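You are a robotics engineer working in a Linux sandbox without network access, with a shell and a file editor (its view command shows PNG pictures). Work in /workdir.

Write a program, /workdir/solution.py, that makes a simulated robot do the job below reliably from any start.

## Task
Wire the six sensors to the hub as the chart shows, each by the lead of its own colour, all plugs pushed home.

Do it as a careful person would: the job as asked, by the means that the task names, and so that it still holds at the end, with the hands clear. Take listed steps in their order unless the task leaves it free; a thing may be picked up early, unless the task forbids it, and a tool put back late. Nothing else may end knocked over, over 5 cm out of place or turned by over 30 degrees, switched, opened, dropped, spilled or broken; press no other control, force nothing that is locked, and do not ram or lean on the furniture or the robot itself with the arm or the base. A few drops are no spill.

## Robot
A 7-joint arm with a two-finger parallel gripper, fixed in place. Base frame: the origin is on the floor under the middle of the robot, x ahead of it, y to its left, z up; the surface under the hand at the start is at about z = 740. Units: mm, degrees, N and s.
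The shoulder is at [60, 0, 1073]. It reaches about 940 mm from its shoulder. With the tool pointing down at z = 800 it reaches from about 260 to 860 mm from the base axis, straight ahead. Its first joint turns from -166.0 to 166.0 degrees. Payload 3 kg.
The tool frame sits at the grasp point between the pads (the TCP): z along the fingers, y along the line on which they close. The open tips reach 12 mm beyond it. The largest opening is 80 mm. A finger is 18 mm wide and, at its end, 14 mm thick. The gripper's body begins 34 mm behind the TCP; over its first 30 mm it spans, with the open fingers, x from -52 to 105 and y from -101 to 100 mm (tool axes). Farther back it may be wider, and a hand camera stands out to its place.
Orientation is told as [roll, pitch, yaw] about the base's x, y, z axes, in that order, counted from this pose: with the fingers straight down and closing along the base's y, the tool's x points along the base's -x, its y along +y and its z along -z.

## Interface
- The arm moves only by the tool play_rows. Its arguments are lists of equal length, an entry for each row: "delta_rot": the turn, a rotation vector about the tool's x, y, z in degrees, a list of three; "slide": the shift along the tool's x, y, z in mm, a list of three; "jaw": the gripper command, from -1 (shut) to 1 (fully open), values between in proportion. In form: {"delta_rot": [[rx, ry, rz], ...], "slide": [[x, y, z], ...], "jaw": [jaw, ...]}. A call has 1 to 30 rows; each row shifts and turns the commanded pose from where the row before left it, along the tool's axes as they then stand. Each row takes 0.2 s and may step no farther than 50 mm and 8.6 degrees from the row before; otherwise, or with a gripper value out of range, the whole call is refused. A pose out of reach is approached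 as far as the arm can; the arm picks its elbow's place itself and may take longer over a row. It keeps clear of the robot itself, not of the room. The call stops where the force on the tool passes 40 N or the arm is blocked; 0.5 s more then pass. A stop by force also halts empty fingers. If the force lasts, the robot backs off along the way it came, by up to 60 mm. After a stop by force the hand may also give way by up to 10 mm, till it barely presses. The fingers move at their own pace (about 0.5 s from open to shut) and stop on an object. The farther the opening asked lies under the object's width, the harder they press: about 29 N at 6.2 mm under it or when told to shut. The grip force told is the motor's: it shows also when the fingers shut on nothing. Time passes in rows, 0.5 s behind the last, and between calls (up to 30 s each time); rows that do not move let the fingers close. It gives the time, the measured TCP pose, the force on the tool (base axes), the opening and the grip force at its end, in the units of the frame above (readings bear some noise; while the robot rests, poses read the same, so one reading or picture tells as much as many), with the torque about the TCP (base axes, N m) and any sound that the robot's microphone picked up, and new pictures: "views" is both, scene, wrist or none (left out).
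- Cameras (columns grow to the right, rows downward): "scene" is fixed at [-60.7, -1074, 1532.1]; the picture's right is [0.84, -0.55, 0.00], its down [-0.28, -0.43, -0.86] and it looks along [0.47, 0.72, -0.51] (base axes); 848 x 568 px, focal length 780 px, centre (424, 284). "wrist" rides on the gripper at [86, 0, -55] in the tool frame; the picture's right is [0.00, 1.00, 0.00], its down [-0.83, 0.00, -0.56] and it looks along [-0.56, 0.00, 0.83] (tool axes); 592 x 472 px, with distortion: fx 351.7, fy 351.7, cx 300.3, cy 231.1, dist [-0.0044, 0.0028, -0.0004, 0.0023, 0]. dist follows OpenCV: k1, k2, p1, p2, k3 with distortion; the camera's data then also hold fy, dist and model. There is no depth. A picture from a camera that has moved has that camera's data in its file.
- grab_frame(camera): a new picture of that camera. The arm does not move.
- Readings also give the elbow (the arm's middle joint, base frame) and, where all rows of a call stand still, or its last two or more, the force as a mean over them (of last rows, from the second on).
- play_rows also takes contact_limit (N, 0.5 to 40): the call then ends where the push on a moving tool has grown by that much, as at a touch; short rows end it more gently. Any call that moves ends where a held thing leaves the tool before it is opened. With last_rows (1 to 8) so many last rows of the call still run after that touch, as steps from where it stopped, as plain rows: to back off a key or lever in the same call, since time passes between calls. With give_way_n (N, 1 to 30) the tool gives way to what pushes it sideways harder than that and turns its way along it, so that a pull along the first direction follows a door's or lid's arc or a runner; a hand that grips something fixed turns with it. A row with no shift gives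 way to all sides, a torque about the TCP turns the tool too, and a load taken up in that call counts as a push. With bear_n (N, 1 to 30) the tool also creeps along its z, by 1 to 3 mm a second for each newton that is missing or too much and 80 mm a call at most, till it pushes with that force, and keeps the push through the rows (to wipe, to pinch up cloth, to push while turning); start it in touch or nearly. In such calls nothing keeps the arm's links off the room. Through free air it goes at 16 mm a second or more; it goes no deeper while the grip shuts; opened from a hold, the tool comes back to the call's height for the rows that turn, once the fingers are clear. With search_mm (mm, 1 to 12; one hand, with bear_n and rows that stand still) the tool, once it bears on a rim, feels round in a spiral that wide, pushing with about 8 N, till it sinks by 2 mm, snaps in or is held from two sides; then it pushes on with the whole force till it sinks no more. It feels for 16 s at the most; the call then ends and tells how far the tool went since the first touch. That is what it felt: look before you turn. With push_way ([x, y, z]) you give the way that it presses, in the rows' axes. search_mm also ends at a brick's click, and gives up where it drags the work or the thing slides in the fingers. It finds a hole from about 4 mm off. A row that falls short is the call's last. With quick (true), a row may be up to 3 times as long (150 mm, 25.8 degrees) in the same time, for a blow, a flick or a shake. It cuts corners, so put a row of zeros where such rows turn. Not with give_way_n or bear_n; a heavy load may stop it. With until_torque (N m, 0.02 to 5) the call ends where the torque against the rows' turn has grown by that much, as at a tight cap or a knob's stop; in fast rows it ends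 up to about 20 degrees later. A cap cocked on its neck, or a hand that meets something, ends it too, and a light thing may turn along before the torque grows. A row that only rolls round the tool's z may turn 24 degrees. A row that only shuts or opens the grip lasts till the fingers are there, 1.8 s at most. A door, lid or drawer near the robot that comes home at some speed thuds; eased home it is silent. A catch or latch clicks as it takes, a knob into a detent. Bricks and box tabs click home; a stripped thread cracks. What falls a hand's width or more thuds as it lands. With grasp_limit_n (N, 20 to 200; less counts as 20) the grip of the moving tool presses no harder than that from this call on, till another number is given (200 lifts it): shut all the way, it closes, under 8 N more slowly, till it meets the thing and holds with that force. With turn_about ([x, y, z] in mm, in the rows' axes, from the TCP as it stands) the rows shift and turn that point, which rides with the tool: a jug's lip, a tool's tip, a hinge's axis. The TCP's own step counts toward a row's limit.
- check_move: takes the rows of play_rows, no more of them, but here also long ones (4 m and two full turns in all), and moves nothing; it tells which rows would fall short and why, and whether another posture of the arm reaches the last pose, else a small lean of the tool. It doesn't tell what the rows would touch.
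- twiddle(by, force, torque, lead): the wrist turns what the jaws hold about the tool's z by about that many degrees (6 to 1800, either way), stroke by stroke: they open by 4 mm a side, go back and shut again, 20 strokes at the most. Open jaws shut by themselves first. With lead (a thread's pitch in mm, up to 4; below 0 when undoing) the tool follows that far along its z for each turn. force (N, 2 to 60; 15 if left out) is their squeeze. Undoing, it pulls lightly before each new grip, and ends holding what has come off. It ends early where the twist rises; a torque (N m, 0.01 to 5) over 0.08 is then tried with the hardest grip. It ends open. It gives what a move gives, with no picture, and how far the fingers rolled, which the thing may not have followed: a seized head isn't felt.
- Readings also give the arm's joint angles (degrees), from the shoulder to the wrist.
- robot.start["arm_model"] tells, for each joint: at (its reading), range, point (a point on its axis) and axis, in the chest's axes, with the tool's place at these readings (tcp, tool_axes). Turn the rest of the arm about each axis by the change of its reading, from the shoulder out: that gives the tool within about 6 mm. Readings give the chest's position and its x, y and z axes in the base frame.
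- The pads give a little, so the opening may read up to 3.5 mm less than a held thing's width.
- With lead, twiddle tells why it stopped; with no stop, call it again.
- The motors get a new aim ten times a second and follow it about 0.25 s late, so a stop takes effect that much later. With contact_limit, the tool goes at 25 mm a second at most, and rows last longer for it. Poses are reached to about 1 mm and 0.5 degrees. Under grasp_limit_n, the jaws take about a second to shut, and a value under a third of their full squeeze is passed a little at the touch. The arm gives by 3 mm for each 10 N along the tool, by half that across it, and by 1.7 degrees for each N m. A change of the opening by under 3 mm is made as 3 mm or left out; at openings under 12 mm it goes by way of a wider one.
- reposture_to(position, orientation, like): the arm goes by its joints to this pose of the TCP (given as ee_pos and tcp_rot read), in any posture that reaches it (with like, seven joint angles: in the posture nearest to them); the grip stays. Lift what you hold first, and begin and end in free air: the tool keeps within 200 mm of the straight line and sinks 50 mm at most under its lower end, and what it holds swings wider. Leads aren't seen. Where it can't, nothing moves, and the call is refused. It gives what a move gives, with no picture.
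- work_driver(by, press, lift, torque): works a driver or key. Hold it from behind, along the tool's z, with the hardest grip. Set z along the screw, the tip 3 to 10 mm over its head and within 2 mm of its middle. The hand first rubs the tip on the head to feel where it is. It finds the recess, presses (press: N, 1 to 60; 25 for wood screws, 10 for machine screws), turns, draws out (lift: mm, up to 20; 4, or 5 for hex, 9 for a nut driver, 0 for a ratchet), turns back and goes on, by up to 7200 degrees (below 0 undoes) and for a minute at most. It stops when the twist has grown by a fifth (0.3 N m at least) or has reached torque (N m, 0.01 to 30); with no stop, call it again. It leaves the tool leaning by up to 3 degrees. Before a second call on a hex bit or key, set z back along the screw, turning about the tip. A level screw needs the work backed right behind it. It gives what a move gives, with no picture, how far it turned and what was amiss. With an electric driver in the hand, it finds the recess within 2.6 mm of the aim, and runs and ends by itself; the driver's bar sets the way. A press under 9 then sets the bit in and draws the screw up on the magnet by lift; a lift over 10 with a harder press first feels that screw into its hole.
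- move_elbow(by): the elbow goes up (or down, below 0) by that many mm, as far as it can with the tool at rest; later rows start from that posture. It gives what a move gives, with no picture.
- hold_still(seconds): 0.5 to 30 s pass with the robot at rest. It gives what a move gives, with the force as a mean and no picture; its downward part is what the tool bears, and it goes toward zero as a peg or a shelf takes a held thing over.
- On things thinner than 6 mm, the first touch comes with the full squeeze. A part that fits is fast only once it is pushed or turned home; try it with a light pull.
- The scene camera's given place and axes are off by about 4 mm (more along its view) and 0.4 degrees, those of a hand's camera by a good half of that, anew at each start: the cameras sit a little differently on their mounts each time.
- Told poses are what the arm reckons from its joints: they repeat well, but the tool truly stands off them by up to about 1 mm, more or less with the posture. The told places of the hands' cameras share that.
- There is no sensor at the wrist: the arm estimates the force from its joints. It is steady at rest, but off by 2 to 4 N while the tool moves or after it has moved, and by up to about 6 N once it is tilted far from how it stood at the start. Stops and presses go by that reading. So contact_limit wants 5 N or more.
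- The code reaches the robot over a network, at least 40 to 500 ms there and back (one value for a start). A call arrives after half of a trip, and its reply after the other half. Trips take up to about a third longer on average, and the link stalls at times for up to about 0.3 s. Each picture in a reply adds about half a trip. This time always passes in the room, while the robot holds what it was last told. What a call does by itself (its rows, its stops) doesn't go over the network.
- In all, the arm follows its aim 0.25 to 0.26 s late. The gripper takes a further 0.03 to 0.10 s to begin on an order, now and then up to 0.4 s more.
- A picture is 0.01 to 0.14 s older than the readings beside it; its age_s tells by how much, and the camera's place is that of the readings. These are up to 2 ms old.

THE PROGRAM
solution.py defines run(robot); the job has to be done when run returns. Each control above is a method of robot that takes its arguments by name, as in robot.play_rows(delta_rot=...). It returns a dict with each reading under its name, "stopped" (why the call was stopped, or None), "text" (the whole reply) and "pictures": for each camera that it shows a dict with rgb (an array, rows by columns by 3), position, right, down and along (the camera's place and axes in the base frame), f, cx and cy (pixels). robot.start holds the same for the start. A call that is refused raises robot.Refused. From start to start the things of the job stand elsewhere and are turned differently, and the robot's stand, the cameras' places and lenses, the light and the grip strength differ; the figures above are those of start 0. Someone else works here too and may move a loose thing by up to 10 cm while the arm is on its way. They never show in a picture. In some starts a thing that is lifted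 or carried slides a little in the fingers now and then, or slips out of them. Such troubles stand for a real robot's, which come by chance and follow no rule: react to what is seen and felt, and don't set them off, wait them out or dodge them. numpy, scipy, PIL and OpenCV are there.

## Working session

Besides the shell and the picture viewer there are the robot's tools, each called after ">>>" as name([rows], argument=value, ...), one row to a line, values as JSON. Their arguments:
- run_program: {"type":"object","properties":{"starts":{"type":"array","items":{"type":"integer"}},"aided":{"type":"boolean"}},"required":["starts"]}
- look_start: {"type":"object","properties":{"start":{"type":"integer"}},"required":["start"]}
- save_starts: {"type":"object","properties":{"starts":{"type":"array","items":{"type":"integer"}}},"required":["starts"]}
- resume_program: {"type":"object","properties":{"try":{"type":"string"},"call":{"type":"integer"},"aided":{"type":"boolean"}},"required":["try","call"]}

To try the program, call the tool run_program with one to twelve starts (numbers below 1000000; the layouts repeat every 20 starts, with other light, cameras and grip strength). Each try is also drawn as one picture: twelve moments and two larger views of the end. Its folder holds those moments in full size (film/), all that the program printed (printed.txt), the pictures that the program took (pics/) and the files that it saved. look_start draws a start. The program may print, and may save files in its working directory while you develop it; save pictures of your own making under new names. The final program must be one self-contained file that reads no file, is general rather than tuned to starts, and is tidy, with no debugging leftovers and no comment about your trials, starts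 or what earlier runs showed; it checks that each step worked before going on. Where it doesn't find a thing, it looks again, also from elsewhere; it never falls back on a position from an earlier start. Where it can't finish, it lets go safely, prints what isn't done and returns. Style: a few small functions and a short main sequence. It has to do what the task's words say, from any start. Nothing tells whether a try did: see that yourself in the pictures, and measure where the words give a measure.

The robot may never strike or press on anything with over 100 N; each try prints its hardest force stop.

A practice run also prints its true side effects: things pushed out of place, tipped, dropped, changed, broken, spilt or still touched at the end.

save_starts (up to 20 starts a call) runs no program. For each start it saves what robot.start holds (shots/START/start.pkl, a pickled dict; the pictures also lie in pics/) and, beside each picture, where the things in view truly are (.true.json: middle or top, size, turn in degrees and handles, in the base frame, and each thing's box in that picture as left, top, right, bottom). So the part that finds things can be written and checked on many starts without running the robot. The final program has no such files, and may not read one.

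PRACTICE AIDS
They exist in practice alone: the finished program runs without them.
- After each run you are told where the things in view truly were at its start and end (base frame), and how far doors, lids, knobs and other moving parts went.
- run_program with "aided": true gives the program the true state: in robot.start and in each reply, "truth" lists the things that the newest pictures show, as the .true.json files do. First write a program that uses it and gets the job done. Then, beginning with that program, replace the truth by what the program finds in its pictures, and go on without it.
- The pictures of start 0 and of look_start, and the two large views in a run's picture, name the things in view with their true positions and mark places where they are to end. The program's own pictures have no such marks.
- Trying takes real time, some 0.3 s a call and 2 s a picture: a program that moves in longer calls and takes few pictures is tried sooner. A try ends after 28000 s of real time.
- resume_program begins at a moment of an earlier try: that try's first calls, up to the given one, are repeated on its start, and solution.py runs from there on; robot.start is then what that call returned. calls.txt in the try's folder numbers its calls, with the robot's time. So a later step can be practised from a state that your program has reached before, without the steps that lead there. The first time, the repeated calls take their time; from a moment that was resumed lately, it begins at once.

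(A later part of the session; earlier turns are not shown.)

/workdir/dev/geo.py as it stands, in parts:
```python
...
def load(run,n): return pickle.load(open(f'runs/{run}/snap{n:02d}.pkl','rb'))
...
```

```bash
cd /workdir; head -32 runs/004*/printed.txt | cut -c1-150;  python3 -c "
import pickle,cv2,numpy as np,glob
f=sorted(glob.glob('runs/004_start0/**/snap*.pkl',recursive=True))
I=[list(pickle.load(open(x,'rb'))['pictures'].values())[0]['rgb'][:,:,::-1] for x in f]
W=[cv2.resize(i[280:440,220:380],(480,480),interpolation=cv2.INTER_CUBIC) for i in I if i.shape[0]==472]; S=[cv2.resize(i[170:410,290:530],(480,480),interpolation=cv2.INTER_CUBIC) for i in I if i.shape[0]!=472]
cv2.imwrite('v/a.png',np.vstack([np.hstack(W[:3]),np.hstack(S[:3])]))
"
```

```text
grip 14.2 [-1.8, -1.3, 0.2] [ 663.31798059 -470.43707549  755.1976656 ]
   truth [669.0, -471.0, 748.0] 4.0 92
   truth [681.0, -296.0, 801.0] 2.0 97
   truth [682.0, -296.0, 781.0] 2.0 97
offset 0 0
16.0 [ 710.  -295.5  790.2] err [-9.5  0.2 -1.2] [0.1 0.6 0.3] F [0.2, -1.5, -2.9] 14.2 28.9 stopped in row 7: the force on the tool changed by {}
17.8 [ 704.  -295.5  790.2] err [-3.6  0.5 -1.5] [-0.  -0.1 -0.2] F [-10.2, 2.3, -4.5] 14.2 29.3  {}
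19.2 [ 702.  -295.5  790.2] err [-1.6  0.5 -1.5] [-0.  -0.1 -0.3] F [-4.3, 0.1, -7.5] 14.2 28.8  {}
20.6 [ 701.  -295.5  790.2] err [-0.6  0.5 -1.5] [-0.  -0.2 -0.3] F [-0.4, 1.0, -9.2] 14.2 29.2  {}
22.0 [ 700.  -295.5  790.2] err [ 0.4  0.5 -1.5] [-0.  -0.2 -0.3] F [-0.3, 1.1, -9.1] 14.2 28.9  {}
23.4 [ 699.  -295.5  790.2] err [ 1.4  0.5 -1.5] [-0.  -0.3 -0.3] F [3.6, 0.7, -9.8] 14.2 29.1  {}
24.7 [ 698.  -295.5  790.2] err [ 2.3  0.6 -1.2] [-0.  -0.4 -0.3] F [5.9, -0.6, -10.3] 14.2 29.0  {}
26.1 [ 697.  -295.5  790.2] err [-1.2  0.6 -0.7] [ 0.1 -0.2 -0.3] F [-3.0, 2.5, -8.7] 14.2 29.2  {}
27.5 [ 696.  -295.5  790.2] err [-1.2  0.5 -0.9] [ 0.1 -0.3 -0.3] F [-2.7, 3.1, -7.5] 14.2 29.2  {}
offset 2 0
31.8 [ 710.  -293.5  790.2] err [-6.6 -1.4 -0.1] [ 0.   0.2 -0.3] F [-19.0, 0.1, -2.1] 14.2 28.4  {'heard': 'snap'}
33.6 [ 691.  -293.5  790.2] err [-0.1 -0.3  1.9] [-0.1 -0.5 -0.3] F [-1.9, -0.7, -1.3] 13.9 29.5  {'heard': 'pop'}
offset 3 0
36.7 [ 710.  -292.5  790.2] err [-6.4 -2.1  0.1] [-0.1  0.1 -0.4] F [-17.3, -0.7, -1.5] 14.2 29.2  {'heard': 'snap'}
38.5 [ 691.  -292.5  790.2] err [-0.3 -0.2  1.3] [-0.1 -0.6 -0.3] F [-0.1, -2.5, -1.3] 14.2 28.4  {'heard': 'pop'}
offset 4 0
41.7 [ 710.  -291.5  790.2] err [-6.4 -2.8 -0.1] [-0.2  0.1 -0.6] F [-14.0, -4.0, -2.5] 14.2 28.9  {'heard': 'snap'}
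43.5 [ 691.  -291.5  790.2] err [-0.6  0.   1.1] [-0.1 -0.5 -0.2] F [-0.8, -1.6, -2.8] 14.2 29.0  {'heard': 'pop'}
offset -3 0
46.5 [ 710.  -298.5  790.2] err [-15.6  -0.7   1.9] [-0.2 -0.4 -0.3] F [-4.4, -0.8, -1.7] 14.2 28.9 stopped in row 6: the force on the tool changed by
offset 0 2
50.7 [ 710.  -295.5  792.2] err [-6.   0.4 -1.3] [ 0.3  0.6 -0.2] F [-18.8, 2.9, 0.5] 13.9 29.1  {'heard': 'snap'}
52.5 [ 691.  -295.5  792.2] err [ 0.6  0.5 -0.6] [ 0.1 -0.  -0.2] F [-1.2, 0.4, -1.5] 13.9 29.2  {'heard': 'pop'}
offset 0 3
55.7 [ 710.  -295.5  793.2] err [-5.9  0.5 -2. ] [ 0.3  0.5 -0.2] F [-17.8, 2.0, -1.3] 14.2 28.8  {'heard': 'snap'}
57.5 [ 691.  -295.5  793.2] err [ 0.5  0.3 -0.5] [ 0.1 -0.  -0.2] F [-0.3, -1.6, -1.5] 14.2 29.2  {'heard': 'pop'}
offset 0 -2Traceback (most recent call last):
  File "<string>", line 6, in <module>
    cv2.imwrite('v/a.png',np.vstack([np.hstack(W[:3]),np.hstack(S[:3])]))
                          ~~~~~~~~~^^^^^^^^^^^^^^^^^^^^^^^^^^^^^^^^^^^^^
    return _nx.concatenate(arrs, 0, dtype=dtype, casting=casting)
           ~~~~~~~~~~~~~~~^^^^^^^^^^^^^^^^^^^^^^^^^^^^^^^^^^^^^^^
ValueError: all the input array dimensions except for the concatenation axis must match exactly, but along dimension 1, the array at index 0 has size 1440 and the array at index 1 has size 480
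```

View /workdir/v/a.png

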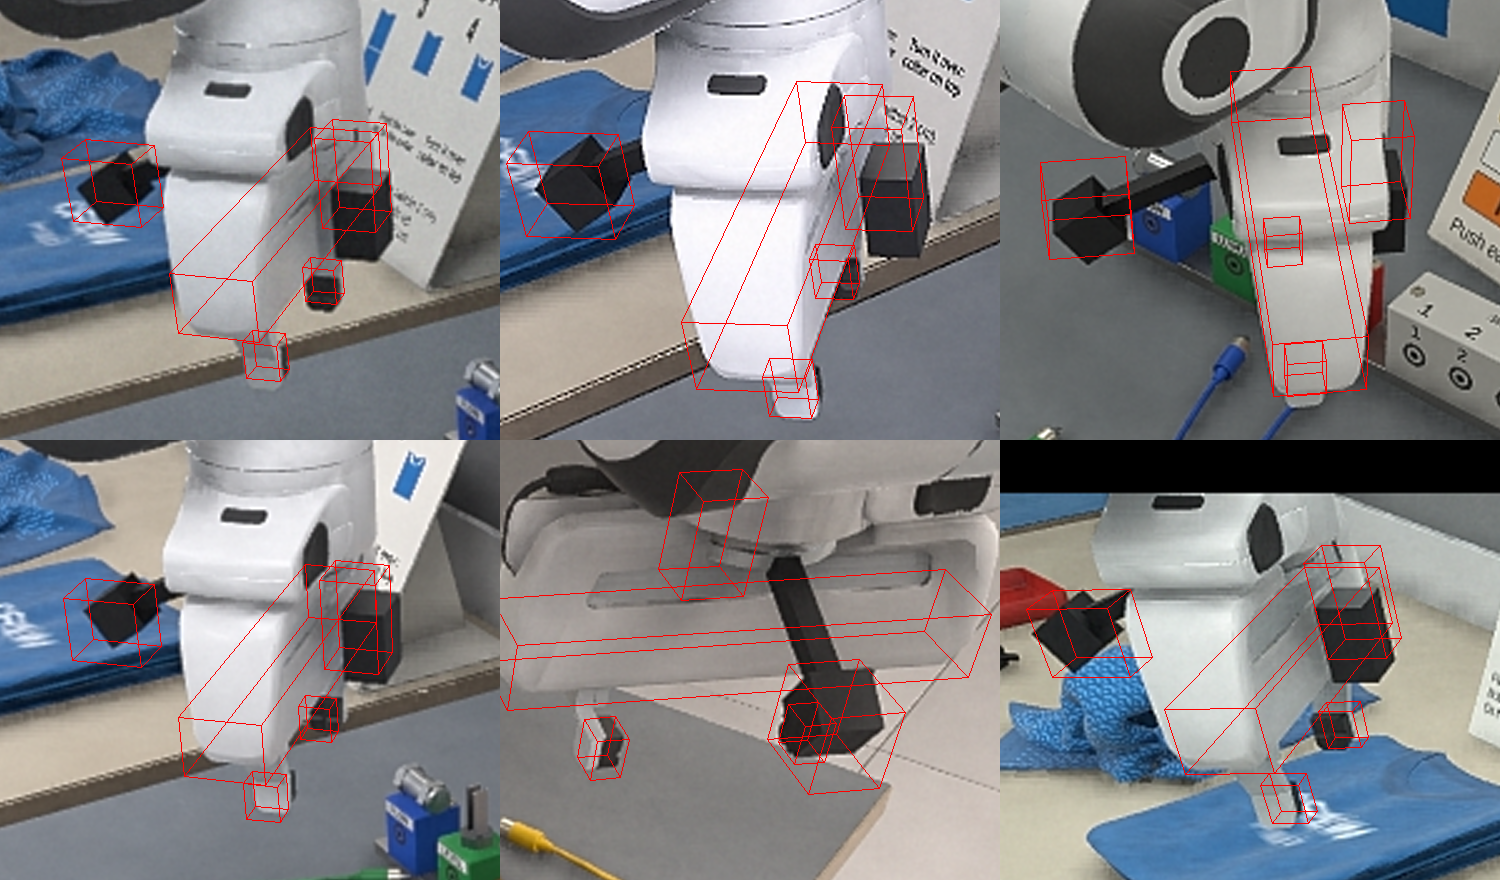

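```bash
cd /workdir; mkdir -p src; cat > src/a_base.py <<'EOF'
"""Wire six sensors to a hub as the chart behind them shows.

Once the rig is found, everything is reckoned in its frame: the origin is on the bench under
the middle of the hub's face, x points into the sockets, y to the left and z up.
A pose is [x, y, z, heading, lean, roll]; a lean above zero tips the hand back from the rig.
"""
from collections import Counter
from functools import cached_property, lru_cache
from itertools import combinations, product
from typing import NamedTuple

import cv2
import numpy as np
from scipy.ndimage import map_coordinates
from scipy.optimize import least_squares, linear_sum_assignment
from scipy.spatial import cKDTree
from scipy.spatial.transform import Rotation

# The rig and the leads (mm). Lengths along a plug count from its middle toward its pin.
SENSOR_Y = {"blue": 335, "green": 255, "red": 175, "yellow": -175, "white": -255, "orange": -335}
PORT_Y = {1: 95, 2: 57, 3: 19, 4: -19, 5: -57, 6: -95}
COLOURS = tuple(SENSOR_Y)
BENCH_Z, SOCKET_Z = 740.0, 42.5
PLUG_TAIL, BARREL_REAR, BARREL_FRONT, PLUG_SEAT, PLUG_TIP = -26.0, -14.3, 9.0, 17.5, 26.0
PLUG_RADIUS, CABLE_RADIUS, CABLE_LENGTH = 7.5, 2.4, 400.0

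# For each colour: its hues, its least saturation, and the mix of R, G and B that brings it out.
HUES = {"blue": (212, 245, 0.42), "green": (100, 170, 0.33), "red": (-16, 11, 0.42),
        "yellow": (34, 64, 0.48), "orange": (11, 34, 0.46)}
CONTRAST = {"blue": (-1, 0, 1), "green": (-1, 1, 0), "red": (1, -1, 0),
            "yellow": (0, 1, -1), "orange": (1, 0, -1)}

# The robot (mm, degrees).
SHOULDER = np.array([60.0, 0.0, 1073.0])
WRIST_BACK, WRIST_OUT, ARM_SPAN = 207.0, 88.0, 706.0
CAMERA_AT = np.array([86.0, 0.0, -55.0])
TOOL_DOWN = np.diag([-1.0, 1.0, -1.0])
HAND_CORNERS = np.array([(x, side * y, z) for side in (-1, 1) for x, y, z in (
    (-9, 30, 12), (9, 30, 12), (-20, 103, -34), (20, 103, -34), (-32, 104, -95), (32, 104, -95),
    (-52, 15, -35), (-52, 15, -85), (97, 15, -47), (112, 15, -68))], float)
CARRY_Z, RELEASE_OPENING = 78.0, 23.0


class Setback(Exception):
    """A step did not work out."""


# ---------------------------------------------------------------- geometry and motion

def direction(heading, pitch=0.0):
    heading, pitch = np.broadcast_arrays(np.radians(heading), np.radians(pitch))
    return np.stack([np.cos(heading) * np.cos(pitch), np.sin(heading) * np.cos(pitch), np.sin(pitch)], -1)


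def turn(axis, degrees):
    return Rotation.from_euler(axis, degrees, degrees=True).as_matrix()


def wrap(degrees):
    return (degrees + 180) % 360 - 180


def grid(*ranges):
    return np.stack(np.meshgrid(*ranges, indexing="ij"), -1).reshape(-1, len(ranges)).astype(float)


def axes_of(pose):
    return turn("ZXY", [pose[3], pose[5], -pose[4]]) @ TOOL_DOWN


def pose_of(position, axes):
    heading, roll, pitch = Rotation.from_matrix(axes @ TOOL_DOWN).as_euler("ZXY", degrees=True)
    return np.r_[position, heading, -pitch, roll]


def shifted(pose, by):
    return pose + np.r_[by, 0, 0, 0]


def withdrawn(pose, height):
    """The pose drawn back along the fingers until it is at this height."""
    along = axes_of(pose)[:, 2]
    return shifted(pose, along * (height - pose[2]) / along[2])


def hits_rig(pose):
    x, _, z = (pose[:3] + HAND_CORNERS @ axes_of(pose).T).T
    return bool(np.any(x > np.interp(z, [78, 80, 92, 96], [-3, 6, 6, 19])))


class Hand:
    """Moves the tool in the work frame and keeps track of its commanded pose."""

    def __init__(self, robot):
        self.robot, self.reply = robot, robot.start
        self.origin, self.frame, self.mount = np.array([0.0, 0.0, BENCH_Z]), np.eye(3), np.zeros(6)
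        self.opening, self.sounds = 80.0, ""
        self.pose = np.zeros(6)
        self.pose = self.measured()

    @property
    def width(self):
        return self.reply["grip_width"]

    def measured(self):
        pose = pose_of((self.reply["ee_pos"] - self.origin) @ self.frame,
                       self.frame.T @ turn("xyz", self.reply["tcp_rot"]) @ TOOL_DOWN)
        pose[3] = self.pose[3] + wrap(pose[3] - self.pose[3])
        return pose

    def move_frame(self, origin, heading):
        """Puts the work frame at this place and heading of the present one."""
        self.origin, self.frame = self.origin + self.frame @ origin, self.frame @ turn("z", heading)
        self.pose = np.r_[(self.pose[:3] - origin) @ turn("z", heading), self.pose[3] - heading, self.pose[4:]]

    def from_shoulder(self, pose):
        return pose[:3] - (SHOULDER - self.origin) @ self.frame

    def reaches(self, pose):
        along = axes_of(pose)[:, 2]
        wrist = self.from_shoulder(pose) - WRIST_BACK * along
        return np.hypot(np.linalg.norm(np.cross(wrist, along)) - WRIST_OUT, wrist @ along) <= ARM_SPAN

    def within_reach(self, pose):
        outward = self.from_shoulder(pose) * [1, 1, 0]
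        while not self.reaches(pose):
            pose = shifted(pose, -3 * outward / np.linalg.norm(outward))
        return pose

    def move(self, *goals, step=40.0, opening=None, rest=0, views=None, may_stop=False, **options):
        """Goes through the goals at `step` mm a row (one figure, or one for each goal)."""
        self.opening = self.opening if opening is None else opening
        path = [self.pose]
        for goal, size in zip(goals, np.broadcast_to(step, len(goals))):
            change = goal - path[-1]
            rows = max(1, np.linalg.norm(change[:3]) / size, np.abs(change[3:]).sum() / 8)
            path += list(np.linspace(path[-1], goal, int(np.ceil(rows)) + 1)[1:])
        path += [path[-1]] * rest
        for first in range(0, len(path) - 1, 30):
            if views and first + 31 >= len(path):
                options["views"] = views
            if not self._play(path[first:first + 31], options):
                if may_stop:
                    return False
                raise Setback(f"the arm {self.reply['stopped']}")
        return True

    def _play(self, path, options):
        axes = [axes_of(pose) for pose in path]
        turns = [Rotation.from_matrix(a.T @ b).as_rotvec(degrees=True).tolist() for a, b in zip(axes, axes[1:])]
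        slides = [((q - p)[:3] @ a).tolist() for a, p, q in zip(axes, path, path[1:])]
        jaw = [float(self.opening / 40 - 1)] * len(turns)
        self.reply = self.robot.play_rows(delta_rot=turns, slide=slides, jaw=jaw, **options)
        self.sounds += str(self.reply.get("heard") or "")
        nearest = min(path, key=lambda pose: np.linalg.norm(pose[:3] - self.measured()[:3]))
        self.pose = nearest if self.reply["stopped"] else path[-1]
        lagging = np.linalg.norm((self.measured() - self.pose)[:3]) > 3 + np.linalg.norm(self.reply["contact_force"])
        if self.reply["stopped"] or lagging:
            self.pose = self.measured()
        return not self.reply["stopped"]

    def set_opening(self, opening):
        self.move(opening=opening, rest=2, may_stop=True)

    def look(self, *goals, **options):
        self.move(*goals, rest=2, views="wrist", **options)
        return View(self.reply["pictures"]["wrist"], self, self.mount)

    def look_at(self, spot, back, height, heading=0.0, lean=0.0):
        """A picture from `back` mm before a spot on the bench and `height` mm above it."""
        pose = np.r_[[spot[0], spot[1], height] - back * direction(heading), heading, lean, 0]
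        return self.look(self.within_reach(shifted(pose, -axes_of(pose) @ CAMERA_AT)), opening=80.0)


# ---------------------------------------------------------------- pictures

def disc(size):
    return cv2.getStructuringElement(cv2.MORPH_ELLIPSE, (int(size) | 1,) * 2)


def sample(image, pixels):
    return map_coordinates(image, [pixels[..., 1], pixels[..., 0]], order=1, mode="nearest")


class View:
    """A picture with its camera's place in the work frame."""

    def __init__(self, picture, hand, mount=np.zeros(6)):
        self.rgb = np.ascontiguousarray(picture["rgb"])
        self.focus = np.array([picture["f"], picture.get("fy", picture["f"])])
        self.middle = np.array([picture["cx"], picture["cy"]])
        self.distortion = picture.get("dist", np.zeros(5))
        self.told_eye = (picture["position"] - hand.origin) @ hand.frame
        self.told_axes = hand.frame.T @ np.array([picture["right"], picture["down"], picture["along"]]).T
        self.opening, self.maps = hand.width, {}
        self.remount(mount)

    def remount(self, mount):
        self.eye = self.told_eye + self.told_axes @ mount[:3]
        self.axes = self.told_axes @ Rotation.from_rotvec(mount[3:], degrees=True).as_matrix()

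    def project(self, points):
        local = (points - self.eye) @ self.axes
        x, y = np.moveaxis(np.clip(local[..., :2] / np.maximum(local[..., 2:], 1), -2, 2), -1, 0)
        k1, k2, p1, p2, k3 = self.distortion
        r = x * x + y * y
        radial = 1 + r * (k1 + r * (k2 + r * k3)) + 2 * (p1 * y + p2 * x)
        return np.stack([x * radial + p2 * r, y * radial + p1 * r], -1) * self.focus + self.middle

    def place(self, pixels, height):
        """Roughly where these pixels' rays meet the level of this height."""
        ray = (pixels - self.middle) / self.focus @ self.axes[:, :2].T + self.axes[:, 2]
        return self.eye + ray * (height - self.eye[2]) / np.minimum(ray[..., 2:], -1e-3)

    def scale(self, points):
        """Pixels for each mm at these points."""
        return self.focus[0] / np.maximum((points - self.eye) @ self.axes[:, 2], 1)

    def shows(self, pixels):
        """Whether pixels of a wrist picture are inside it and clear of the fingers."""
        x, y = np.moveaxis((pixels - self.middle) / self.focus, -1, 0)
        inside = np.all((pixels > 1) & (pixels < np.array(self.rgb.shape[1::-1]) - 2), -1)
        return inside & ((y < 0.24) | (np.abs(x) < (self.opening - 12) / 220))

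    @cached_property
    def masks(self):
        smooth = cv2.GaussianBlur(self.rgb.astype(np.float32), (0, 0), 0.7)
        hue, saturation, value = cv2.split(cv2.cvtColor(smooth, cv2.COLOR_RGB2HSV))
        masks = {colour: ((hue - low) % 360 < high - low) & (saturation > least) & (value > 40)
                 for colour, (low, high, least) in HUES.items()}
        ground = cv2.resize(cv2.medianBlur(self.rgb.min(2)[::4, ::4].copy(), 31), value.shape[::-1])
        masks["white"] = (smooth.min(2) > np.minimum(1.33 * ground, 240)) & (saturation < 0.2)
        return {colour: mask.astype(np.uint8) for colour, mask in masks.items()}

    def thickness(self, colour):
        """Each pixel's depth inside this colour, bridging other leads that lie across it."""
        if colour not in self.maps:
            bridged = cv2.morphologyEx(self.masks[colour], cv2.MORPH_CLOSE, disc(7 * self.focus[0] / self.eye[2]))
            mask = bridged & cv2.dilate(np.max(list(self.masks.values()), 0), disc(3))
            self.maps[colour] = cv2.distanceTransform(mask, cv2.DIST_L2, 5)
        return self.maps[colour]

    def contrast(self, colour):
        rgb = self.rgb.astype(np.float32)
        image = rgb @ np.float32(CONTRAST[colour]) if colour in CONTRAST else rgb.min(2)
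        return cv2.GaussianBlur(np.maximum(image, 0), (0, 0), 0.7)


EOF
cat > src/b_rig.py <<'EOF'
# ---------------------------------------------------------------- the rig and the chart

def sensor_blobs(view):
    """(place along the rig, place on the bench) for each patch that may be a sensor's housing."""
    blobs = []
    for colour in HUES:
        mask = cv2.morphologyEx(view.masks[colour], cv2.MORPH_CLOSE, disc(9))
        _, _, stats, middles = cv2.connectedComponentsWithStats(cv2.morphologyEx(mask, cv2.MORPH_OPEN, disc(9)))
        for area, middle in zip(stats[1:, cv2.CC_STAT_AREA], middles[1:]):
            spot = view.place(middle, SOCKET_Z)
            if 900 < area / view.scale(spot) ** 2 < 9000:
                blobs.append((SENSOR_Y[colour], spot[:2]))
    return blobs


def row_of_sensors(blobs):
    """The rig's rough origin and heading, if four housings stand in a row at their spacing."""
    best = {}
    for (y1, spot1), (y2, spot2) in combinations(blobs, 2):
        if y1 * y2 < 0 and abs(np.linalg.norm(spot1 - spot2) / abs(y1 - y2) - 1) < 0.1:
            along = (spot1 - spot2) / (y1 - y2)
            row = {y: spot for y, spot in blobs if np.linalg.norm(spot1 + along * (y - y1) - spot) < 25}
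            best = max(best, row, key=len)
    if len(best) < 4:
        return None
    along, middle = np.polyfit(list(best), list(best.values()), 1)
    heading = np.degrees(np.arctan2(-along[0], along[1]))
    return np.r_[middle, 0] - 18 * direction(heading), heading


def find_socket(view, y, slack):
    """The pixel of the empty socket near this place along the rig, or None."""
    steps = np.arange(-13 - slack, 13.1 + slack, 0.25)
    pixels = view.project(grid([0], y + steps, SOCKET_Z + steps)).reshape(len(steps), len(steps), 2)
    radius = np.hypot(*np.mgrid[-52:53, -52:53]) / 4
    target = cv2.GaussianBlur(np.float32((radius > 9.5) | (np.abs(radius - 4.75) < 1.25)), (0, 0), 2.5)
    match = cv2.matchTemplate(sample(view.rgb.max(2).astype(np.float32), pixels), target, cv2.TM_CCOEFF_NORMED)
    _, score, _, (column, row) = cv2.minMaxLoc(match)
    whole = view.shows(pixels[row + 14:row + 91:38, column + 14:column + 91:38]).all()
    return pixels[row + 52, column + 52] if score > 0.65 and whole else None


def align_frame(hand, views, places, slack):
    """Fits the work frame and the camera's seat to the sockets. Tells how many sockets agree."""
    sights = [(view, y, pixel) for view, y in product(views, places)
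              if (pixel := find_socket(view, y, slack)) is not None]
    if len(sights) < 4:
        return 0

    def misfit(x):
        for view in views:
            view.remount(x[4:])
        errors = [view.project(x[:3] + turn("z", x[3]) @ [0, y, SOCKET_Z]) - pixel for view, y, pixel in sights]
        return np.r_[np.ravel(errors), x[2] / 20, x[4:7] / 4, x[7:] / 0.5]

    fit = least_squares(misfit, least_squares(misfit, np.zeros(10), loss="soft_l1").x, loss="cauchy")
    hand.move_frame(fit.x[:3], fit.x[3])
    hand.mount = fit.x[4:]
    errors = np.linalg.norm(fit.fun[:-7].reshape(-1, 2), axis=1)
    return len({y for (_, y, _), error in zip(sights, errors) if error < 3})


def measure_rig(hand):
    """From a rough work frame to an exact one. Tells whether all twelve sockets were found."""
    if align_frame(hand, [hand.look_at((0, 0), 330, 380, lean=15)], SENSOR_Y.values(), 38) < 5:
        return False
    stands = ((270, 25, 20), (215, -25, -5), (60, 0, 25), (-60, 30, -5), (-215, 10, 25), (-270, -35, 5))
    views = [hand.look_at((0, y), 130 + 1.5 * lean, 185 - 2.2 * lean, heading, lean) for y, heading, lean in stands]
    return align_frame(hand, views, [*SENSOR_Y.values(), *PORT_Y.values()], 14) == 12


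def find_rig(hand):
    """Puts the work frame on the rig, looking all round for it if need be."""
    views = [View(picture, hand) for picture in hand.reply["pictures"].values()]
    for bearing in (20, 60, -20, -60, 0, 40, 100, -100, None):
        guess = row_of_sensors([blob for view in views for blob in sensor_blobs(view)])
        if guess:
            hand.move_frame(*guess)
            if measure_rig(hand):
                return
            views = []
        if bearing is not None:
            outward = direction(bearing) @ hand.frame
            spot = (SHOULDER - hand.origin) @ hand.frame + 330 * outward
            views.append(hand.look_at(spot, 0, 460, np.degrees(np.arctan2(outward[1], outward[0])), 5))
            views.append(View(hand.robot.grab_frame(camera="scene")["pictures"]["scene"], hand))
    raise Setback("the rig was not found")


EOF
cat > dev/tail_collect.py <<'EOF'
import pickle,time
def run(robot):
    hand=Hand(robot); find_rig(hand)
    print(hand.origin.round(1),np.degrees(np.arctan2(hand.frame[1,0],hand.frame[0,0])).round(2),hand.mount.round(2),hand.reply['t'])
    D=dict(origin=hand.origin,frame=hand.frame,truth=robot.start.get('truth'))
    D['survey']=[hand.look_at((-290,y),0,330) for y in (-290,0,290)]
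    D['chart']=[hand.look_at((0,0),170,380,lean=22)]
    pickle.dump({k:([v.__dict__ for v in x] if k in('survey','chart') else x) for k,x in D.items()},open('d.pkl','wb'))
EOF
cat src/a_base.py src/b_rig.py dev/tail_collect.py > solution.py; df -h . | tail -1
```

```text
/dev/vda        252G  1.5G   80G   2% /
```

>>> run_program(starts=[5,11,16], aided=true)

```text
start 5: the program ran to its end; ended at 31 s after 11 calls; force stops 0; side effects: none; picture: runs/005_start5/film.png
truly, at the start (base frame, mm): blue lead middle [282.0, 434.0, 745.0]; blue plug middle [392.0, 499.0, 747.0], turned -74.0 degrees; blue plug middle [409.0, 438.0, 747.0], turned -74.0 degrees; green lead middle [310.0, 514.0, 743.0]; green plug middle [380.0, 596.0, 747.0], turned -31.0 degrees; green plug middle [434.0, 563.0, 747.0], turned -31.0 degrees; red lead middle [374.0, 431.0, 743.0]; red plug middle [480.0, 503.0, 747.0], turned -70.0 degrees; red plug middle [502.0, 443.0, 747.0], turned -70.0 degrees; yellow lead middle [674.0, 102.0, 743.0]; yellow plug middle [767.0, 190.0, 747.0], turned -61.0 degrees; yellow plug middle [798.0, 134.0, 747.0], turned -61.0 degrees; white lead middle [493.0, 377.0, 743.0]; white plug middle [572.0, 485.0, 747.0], turned -74.0 degrees; white plug middle [590.0, 423.0, 747.0], turned -74.0 degrees; orange lead middle [620.0, 226.0, 743.0]
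truly, at the end (base frame, mm): blue lead middle [282.0, 434.0, 745.0]; blue plug middle [392.0, 499.0, 747.0], turned -74.0 degrees; blue plug middle [409.0, 438.0, 747.0], turned -74.0 degrees; green lead middle [310.0, 514.0, 743.0]; green plug middle [380.0, 596.0, 747.0], turned -31.0 degrees; green plug middle [434.0, 563.0, 747.0], turned -31.0 degrees; red lead middle [374.0, 431.0, 743.0]; red plug middle [480.0, 503.0, 747.0], turned -70.0 degrees; red plug middle [502.0, 443.0, 747.0], turned -70.0 degrees; yellow lead middle [674.0, 102.0, 743.0]; yellow plug middle [767.0, 190.0, 747.0], turned -61.0 degrees; yellow plug middle [798.0, 134.0, 747.0], turned -61.0 degrees; white lead middle [493.0, 377.0, 743.0]; white plug middle [572.0, 485.0, 747.0], turned -74.0 degrees; white plug middle [590.0, 423.0, 747.0], turned -74.0 degrees; orange lead middle [620.0, 226.0, 743.0]
[632.2 463.7 739.3] 45.07 [ 1.02  0.22 -4.42  0.02 -0.09 -0.14] 19.6

start 11: the program ran to its end; ended at 34 s after 11 calls; force stops 0; side effects: none; picture: runs/005_start11/film.png
truly, at the start (base frame, mm): blue lead middle [420.0, 341.0, 743.0]; blue plug middle [516.0, 425.0, 747.0], turned -63.0 degrees; blue plug middle [545.0, 368.0, 747.0], turned -63.0 degrees; green lead middle [226.0, 399.0, 743.0]; green plug middle [332.0, 471.0, 747.0], turned -70.0 degrees; green plug middle [354.0, 411.0, 747.0], turned -70.0 degrees; red lead middle [509.0, 262.0, 743.0]; red plug middle [613.0, 337.0, 747.0], turned -69.0 degrees; red plug middle [636.0, 277.0, 747.0], turned -69.0 degrees; yellow lead middle [651.0, -68.0, 742.0]; yellow plug middle [704.0, 47.0, 747.0], turned -39.0 degrees; yellow plug middle [755.0, 8.0, 748.0], turned -40.0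 degrees; white lead middle [571.0, 140.0, 743.0]; white plug middle [677.0, 212.0, 747.0], turned -70.0 degrees; white plug middle [699.0, 151.0, 747.0], turned -70.0 degrees; orange lead middle [768.0, 11.0, 743.0]
truly, at the end (base frame, mm): blue lead middle [420.0, 341.0, 743.0]; blue plug middle [516.0, 425.0, 747.0], turned -63.0 degrees; blue plug middle [545.0, 368.0, 747.0], turned -63.0 degrees; green lead middle [226.0, 399.0, 743.0]; green plug middle [332.0, 471.0, 747.0], turned -70.0 degrees; green plug middle [354.0, 411.0, 747.0], turned -70.0 degrees; red lead middle [509.0, 262.0, 743.0]; red plug middle [613.0, 337.0, 747.0], turned -69.0 degrees; red plug middle [636.0, 277.0, 747.0], turned -69.0 degrees; yellow lead middle [651.0, -68.0, 742.0]; yellow plug middle [704.0, 47.0, 747.0], turned -39.0 degrees; yellow plug middle [755.0, 8.0, 748.0], turned -40.0 degrees; white lead middle [571.0, 140.0, 743.0]; white plug middle [677.0, 212.0, 747.0], turned -70.0 degrees; white plug middle [699.0, 151.0, 747.0], turned -70.0 degrees; orange lead middle [768.0, 11.0, 743.0]
[703.4 321.1 739.5] 45.01 [ 1.82  0.07  1.77  0.05 -0.3   0.01] 20.7

start 16: the program ran to its end; ended at 32 s after 11 calls; force stops 0; side effects: none; picture: runs/005_start16/film.png
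truly, at the start (base frame, mm): blue lead middle [414.0, 364.0, 743.0]; blue plug middle [512.0, 446.0, 747.0], turned -64.0 degrees; blue plug middle [540.0, 388.0, 747.0], turned -64.0 degrees; green lead middle [332.0, 413.0, 745.0]; green plug middle [373.0, 521.0, 748.0], turned 167.0 degrees; green plug middle [428.0, 495.0, 747.0], turned 128.0 degrees; red lead middle [516.0, 293.0, 743.0]; red plug middle [609.0, 381.0, 747.0], turned -61.0 degrees; red plug middle [640.0, 325.0, 747.0], turned -61.0 degrees; yellow lead middle [657.0, -76.0, 742.0]; yellow plug middle [702.0, 43.0, 747.0], turned -35.0 degrees; yellow plug middle [755.0, 6.0, 747.0], turned -35.0 degrees; white lead middle [590.0, 138.0, 743.0]; white plug middle [679.0, 231.0, 747.0], turned -58.0 degrees; white plug middle [713.0, 177.0, 747.0], turned -58.0 degrees; orange lead middle [724.0, 86.0, 743.0]
truly, at the end (base frame, mm): blue lead middle [414.0, 364.0, 743.0]; blue plug middle [512.0, 446.0, 747.0], turned -64.0 degrees; blue plug middle [540.0, 388.0, 747.0], turned -64.0 degrees; green lead middle [332.0, 413.0, 745.0]; green plug middle [373.0, 521.0, 748.0], turned 167.0 degrees; green plug middle [428.0, 495.0, 747.0], turned 128.0 degrees; red lead middle [516.0, 293.0, 743.0]; red plug middle [609.0, 381.0, 747.0], turned -61.0 degrees; red plug middle [640.0, 325.0, 747.0], turned -61.0 degrees; yellow lead middle [657.0, -76.0, 742.0]; yellow plug middle [702.0, 43.0, 747.0], turned -35.0 degrees; yellow plug middle [755.0, 6.0, 747.0], turned -35.0 degrees; white lead middle [590.0, 138.0, 743.0]; white plug middle [679.0, 231.0, 747.0], turned -58.0 degrees; white plug middle [713.0, 177.0, 747.0], turned -58.0 degrees; orange lead middle [724.0, 86.0, 743.0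]
[703.6 321.6 739.9] 45.07 [-2.78 -0.57 -9.97  0.01  0.31 -0.01] 19.9
```

```bash
cd /workdir; cat > src/d_plugs.py <<'EOF'
# ---------------------------------------------------------------- plugs and cables

class Plug(NamedTuple):
    colour: str
    middle: np.ndarray
    heading: float
    pitch: float = 0.0
    quality: float = 0.0

    @property
    def axis(self):
        return direction(self.heading, self.pitch)

    def at(self, lengths):
        return self.middle + np.multiply.outer(lengths, self.axis)

    def carried(self, start, end):
        """Where the plug gets to as the hand takes it from one pose to another."""
        rotation = axes_of(end) @ axes_of(start).T
        x, y, z = rotation @ self.axis
        return self._replace(middle=end[:3] + rotation @ (self.middle - start[:3]),
                             heading=np.degrees(np.arctan2(y, x)), pitch=np.degrees(np.arcsin(z)))

    def nudged(self, by):
        """The plug moved by (ahead, left, up, heading, pitch)."""
        return self._replace(middle=self.middle + turn("ZY", [self.heading, -self.pitch]) @ by[:3],
                             heading=self.heading + by[3], pitch=self.pitch + by[4])


def seated_plug(colour, y):
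    return Plug(colour, np.array([-PLUG_SEAT, y, SOCKET_Z]), 0.0)


def outline(plug, eye):
    """Points on the edge of the coloured barrel as seen from the eye, and the edge's tangents."""
    axis, sight = plug.axis, eye - plug.at(BARREL_REAR)
    near = sight - axis * (sight @ axis)
    rim = np.arccos(min(1, PLUG_RADIUS / np.linalg.norm(near)))
    near /= np.linalg.norm(near)
    side = np.cross(axis, near)
    shoulder = np.radians(np.linspace(100, 138, 5))
    angles = np.r_[[rim] * 8, np.radians(np.linspace(6, 66, 6)), shoulder if sight @ axis < 0 else np.pi - shoulder]
    lengths = np.tile(np.r_[np.linspace(-13, 7, 8), [BARREL_FRONT] * 6, [BARREL_REAR] * 5], 2)
    angles = np.r_[angles, -angles][:, None]
    points = plug.at(lengths) + PLUG_RADIUS * (np.cos(angles) * near + np.sin(angles) * side)
    return points, np.where(np.abs(angles) == rim, axis, np.cos(angles) * side - np.sin(angles) * near)


def find_edges(view, image, plug, reach):
    """For each outline point: the nearby pixel where the colour ends, the normal there, and a weight."""
    points, tangents = outline(plug, view.eye)
    pixels = view.project(points)
    normals = (view.project(points + 0.1 * tangents) - pixels)[:, ::-1] * [1, -1]
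    outward = np.sum(normals * (pixels - pixels.mean(0)), 1, keepdims=True)
    normals *= np.copysign(1, outward) / (np.linalg.norm(normals, axis=1, keepdims=True) + 1e-9)
    steps = np.linspace(-1, 1, 41)
    tried = pixels + np.multiply.outer(steps * (1 + reach * view.scale(plug.middle)), normals)
    drop = sample(image, tried - 1.2 * normals) - sample(image, tried + 1.2 * normals)
    best = np.argmax(drop * (1 - 0.5 * steps[:, None] ** 2), 0), np.arange(len(pixels))
    level = np.median(sample(image, (pixels + pixels.mean(0)) / 2))
    return tried[best], normals, np.clip(drop[best] / (0.07 * level + 3) - 0.6, 0, 1)


def fit_plug(views, guess, slack):
    """Fits the barrel to the pictures. `slack` is how far off the guess may be, as in Plug.nudged."""
    images, change = [view.contrast(guess.colour) for view in views], np.zeros(5)

    def gaps(x):
        plug = guess.nudged(x)
        return np.concatenate([np.sum((view.project(outline(plug, view.eye)[0]) - pixels) * normals, 1)
                               for view, (pixels, normals, _) in zip(views, edges)])

    for reach in (5, 3, 1.5, 0.7):
        edges = [find_edges(view, image, guess.nudged(change), reach) for view, image in zip(views, images)]
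        weights = np.concatenate([weight for _, _, weight in edges])
        change = least_squares(lambda x: np.r_[np.arcsinh(gaps(x)) * weights, 1.5 * x / slack], change,
                               max_nfev=8).x
    plug = guess.nudged(change)
    filled = np.mean([sample(view.masks[plug.colour], view.project(plug.at(np.arange(-11, 7)))) for view in views])
    return plug._replace(quality=np.mean(weights * (np.abs(gaps(change)) < 1.3))), filled


def girth(views, colour, points):
    """How deep (mm) points lie inside this colour by all views that show them; two at least, if there are."""
    least, shown = np.full(points.shape[:-1], np.inf), 0
    for view in views:
        pixels = view.project(points)
        seen = view.shows(pixels)
        depth = (sample(view.thickness(colour), pixels) - 0.5) / view.scale(points)
        least, shown = np.where(seen, np.minimum(least, depth), least), shown + seen
    return np.where(shown >= min(2, len(views)), np.maximum(least, 0), 0)


def find_plugs(views, colour, points):
    """The plugs of this colour among the points; with a single view, those that lie on the bench."""
    solid = len(views) > 1
    depth = girth(views, colour, points)
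    points, depth, plugs = points[depth > 4.6], depth[depth > 4.6], []
    ways = grid(np.arange(-180, 180, 4), np.arange(-60, 61, 12) if solid else [0])
    behind = np.arange(2.0, 42, 2)
    for _ in range(6):
        if not len(points):
            break
        apart = np.linalg.norm(points - points[depth.argmax()], axis=1)
        core = points[(apart < 14) & (depth > 0.8 * depth.max())].mean(0)
        points, depth = points[apart > 18], depth[apart > 18]
        trail = girth(views, colour, core - np.multiply.outer(behind, direction(*ways.T)))
        way = ways[np.argmax(np.minimum(trail.T, np.interp(behind, [6, 12, 24], [7, 3.5, 2.2])).sum(1))]
        guess = Plug(colour, core + 2.5 * direction(*way), *way)
        plug, filled = fit_plug(views, guess, [9, 9, 9, 20, 20] if solid else [9, 9, 0.3, 20, 1])
        if plug.quality > 0.45 and filled > 0.3:
            plugs.append(plug._replace(heading=wrap(plug.heading)))
    return distinct(plugs)


def distinct(plugs):
    """The plugs, best seen first, without second sightings."""
    kept = []
    for plug in sorted(plugs, key=lambda plug: -plug.quality):
        if all(np.linalg.norm(plug.middle - other.middle) > 14 for other in kept):
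            kept.append(plug)
    return kept


def loose_plugs(views, colour):
    bench = grid(np.arange(-400, -5, 2), np.arange(-560, 561, 2), [PLUG_RADIUS])
    return distinct([plug for view in views for plug in
                     find_plugs([view], colour, bench[np.abs(bench[:, 1] - 1.15 * view.eye[1]) < 215])])


EOF
cat > dev/lib.py <<'EOF'
import glob,pickle,time,sys,json
exec(''.join(open(f).read() for f in sorted(glob.glob('/workdir/src/*.py'))))
np.set_printoptions(precision=1,suppress=True,linewidth=170)
def mkview(d):
    v=View.__new__(View); v.__dict__.update(d); v.maps={}; v.__dict__.pop('masks',None); return v
BGR=dict(blue=(255,80,0),green=(0,200,0),red=(0,0,255),yellow=(0,255,255),white=(255,255,255),orange=(0,128,255))
def maskim(v):
    im=v.rgb[:,:,::-1]//4
    for c,m in v.masks.items(): im[m>0]=BGR[c]
    return im
def draw(v,plugs,k=1):
    im=cv2.resize(v.rgb[:,:,::-1].copy(),None,fx=k,fy=k,interpolation=cv2.INTER_CUBIC)
    P=lambda X:np.round((v.project(X)+.5)*k-.5).astype(int)
    for p in plugs:
        for q in P(outline(p,v.eye)[0]): cv2.circle(im,tuple(q),0 if k<2 else 1,(255,0,255),-1)
        a,b=P(p.at([0,26.])); cv2.line(im,tuple(a),tuple(b),(0,0,0),1)
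    return im
def tile(ims,n):
    ims=list(ims)+[ims[0]*0]*(-len(ims)%n); return np.vstack([np.hstack(ims[i:i+n]) for i in range(0,len(ims),n)])
EOF
cat > dev/t1.py <<'EOF'
from lib import *
ims=[]
for r in sorted(glob.glob('runs/005*')):
    D=pickle.load(open(r+'/d.pkl','rb')); V=[mkview(d) for d in D['survey']]; t=time.time(); A=[]
    for c in COLOURS:
        P=loose_plugs(V,c); A+=P
        T=[((np.array(t['centre'])-D['origin'])@D['frame'],t['yaw']+45) for t in D['truth'] if t['name']==c+' plug']
        for p in P:
            e=min(T,key=lambda t:np.linalg.norm(t[0]-p.middle)) if T else (p.middle,p.heading)
            print(c[0],p.middle[:2].round(),round(p.quality,2),(p.middle-e[0])[:2],round(p.heading-e[1]),end=' | ')
    print(time.time()-t)
    ims+=[draw(V[2],A),maskim(V[1]),mkview(D['chart'][0]).rgb[::-1,::-1,::-1]]
cv2.imwrite('v/a.png',tile(ims,3))
EOF
python3 dev/t1.py
```

```text
b [-62. 206.] 1.0 [-2.6  0.2] -1 | b [-82. 145.] 1.0 [-2.8  0.2] 0 | b [-97. 152.] 0.72 [-17.8   7.2] 165 | g [-186.  311.] 1.0 [-2.5 -0.1] -1 | g [-159.  368.] 1.0 [-2.3 -0.3] -2 | r [-81.  17.] 1.0 [-2.7  0.2] 1 | r [-56.  75.] 1.0 [-3.   0.1] 0 | y [-195. -195.] 1.0 [-1.9 -0.9] -1 | y [-187. -259.] 1.0 [-2.3 -1. ] -1 | w [-125. -117.] 1.0 [-2.   0.2] -4 | w [-98. -59.] 0.98 [-2. -1.] -1 | o [ -55. -225.] 1.0 [0. 0.] 0 | o [ -50. -289.] 1.0 [0. 0.] 0 | o [ -65. -292.] 0.72 [0. 0.] 0 | 1.2451355457305908
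b [-71. 164.] 1.0 [-2.8  1.5] -1 | b [-49. 224.] 1.0 [-2.3  0.7] 0 | b [-66. 227.] 0.73 [-18.7   3.2] 194 | g [-94. 374.] 1.0 [-2.  -0.7] -179 | g [-74. 319.] 1.0 [-2.6  1. ] -179 | r [-27. 110.] 1.0 [-2.1  0.7] 2 | r [-45.  48.] 1.0 [-2.7  0.5] 1 | y [-200. -196.] 1.0 [-1.6 -0.6] -1 | y [-189. -259.] 1.0 [-2.2 -0.1] 0 | w [ -98. -109.] 1.0 [-1.8  0.1] 0 | w [-83. -46.] 1.0 [-1.7  0.5] 1 | o [ -31. -213.] 1.0 [0. 0.] 0 | o [ -31. -148.] 1.0 [0. 0.] 0 | o [ -46. -151.] 0.78 [0. 0.] 0 | 1.1980133056640625
b [-177.  140.] 1.0 [-1.5  0.7] -1 | b [-146.  196.] 1.0 [-1.6  1.5] 0 | g [-72. 210.] 1.0 [-2.2  0. ] 2 | g [-87. 272.] 1.0 [-2.4  0. ] -1 | r [-82. 137.] 1.0 [-2.1  1.3] -2 | r [-109.   79.] 1.0 [-2.7  1.4] -1 | y [-118. -349.] 1.0 [-1.8  1.1] 0 | y [-101. -287.] 1.0 [-2.1  1.5] 1 | w [-29.  59.] 0.99 [-1.5  1.1] 1 | w [-60.   3.] 0.98 [-1.1  1.5] 1 | o [ -53. -136.] 1.0 [0. 0.] 0 | o [ -58. -200.] 1.0 [0. 0.] 0 | 1.192211627960205
```

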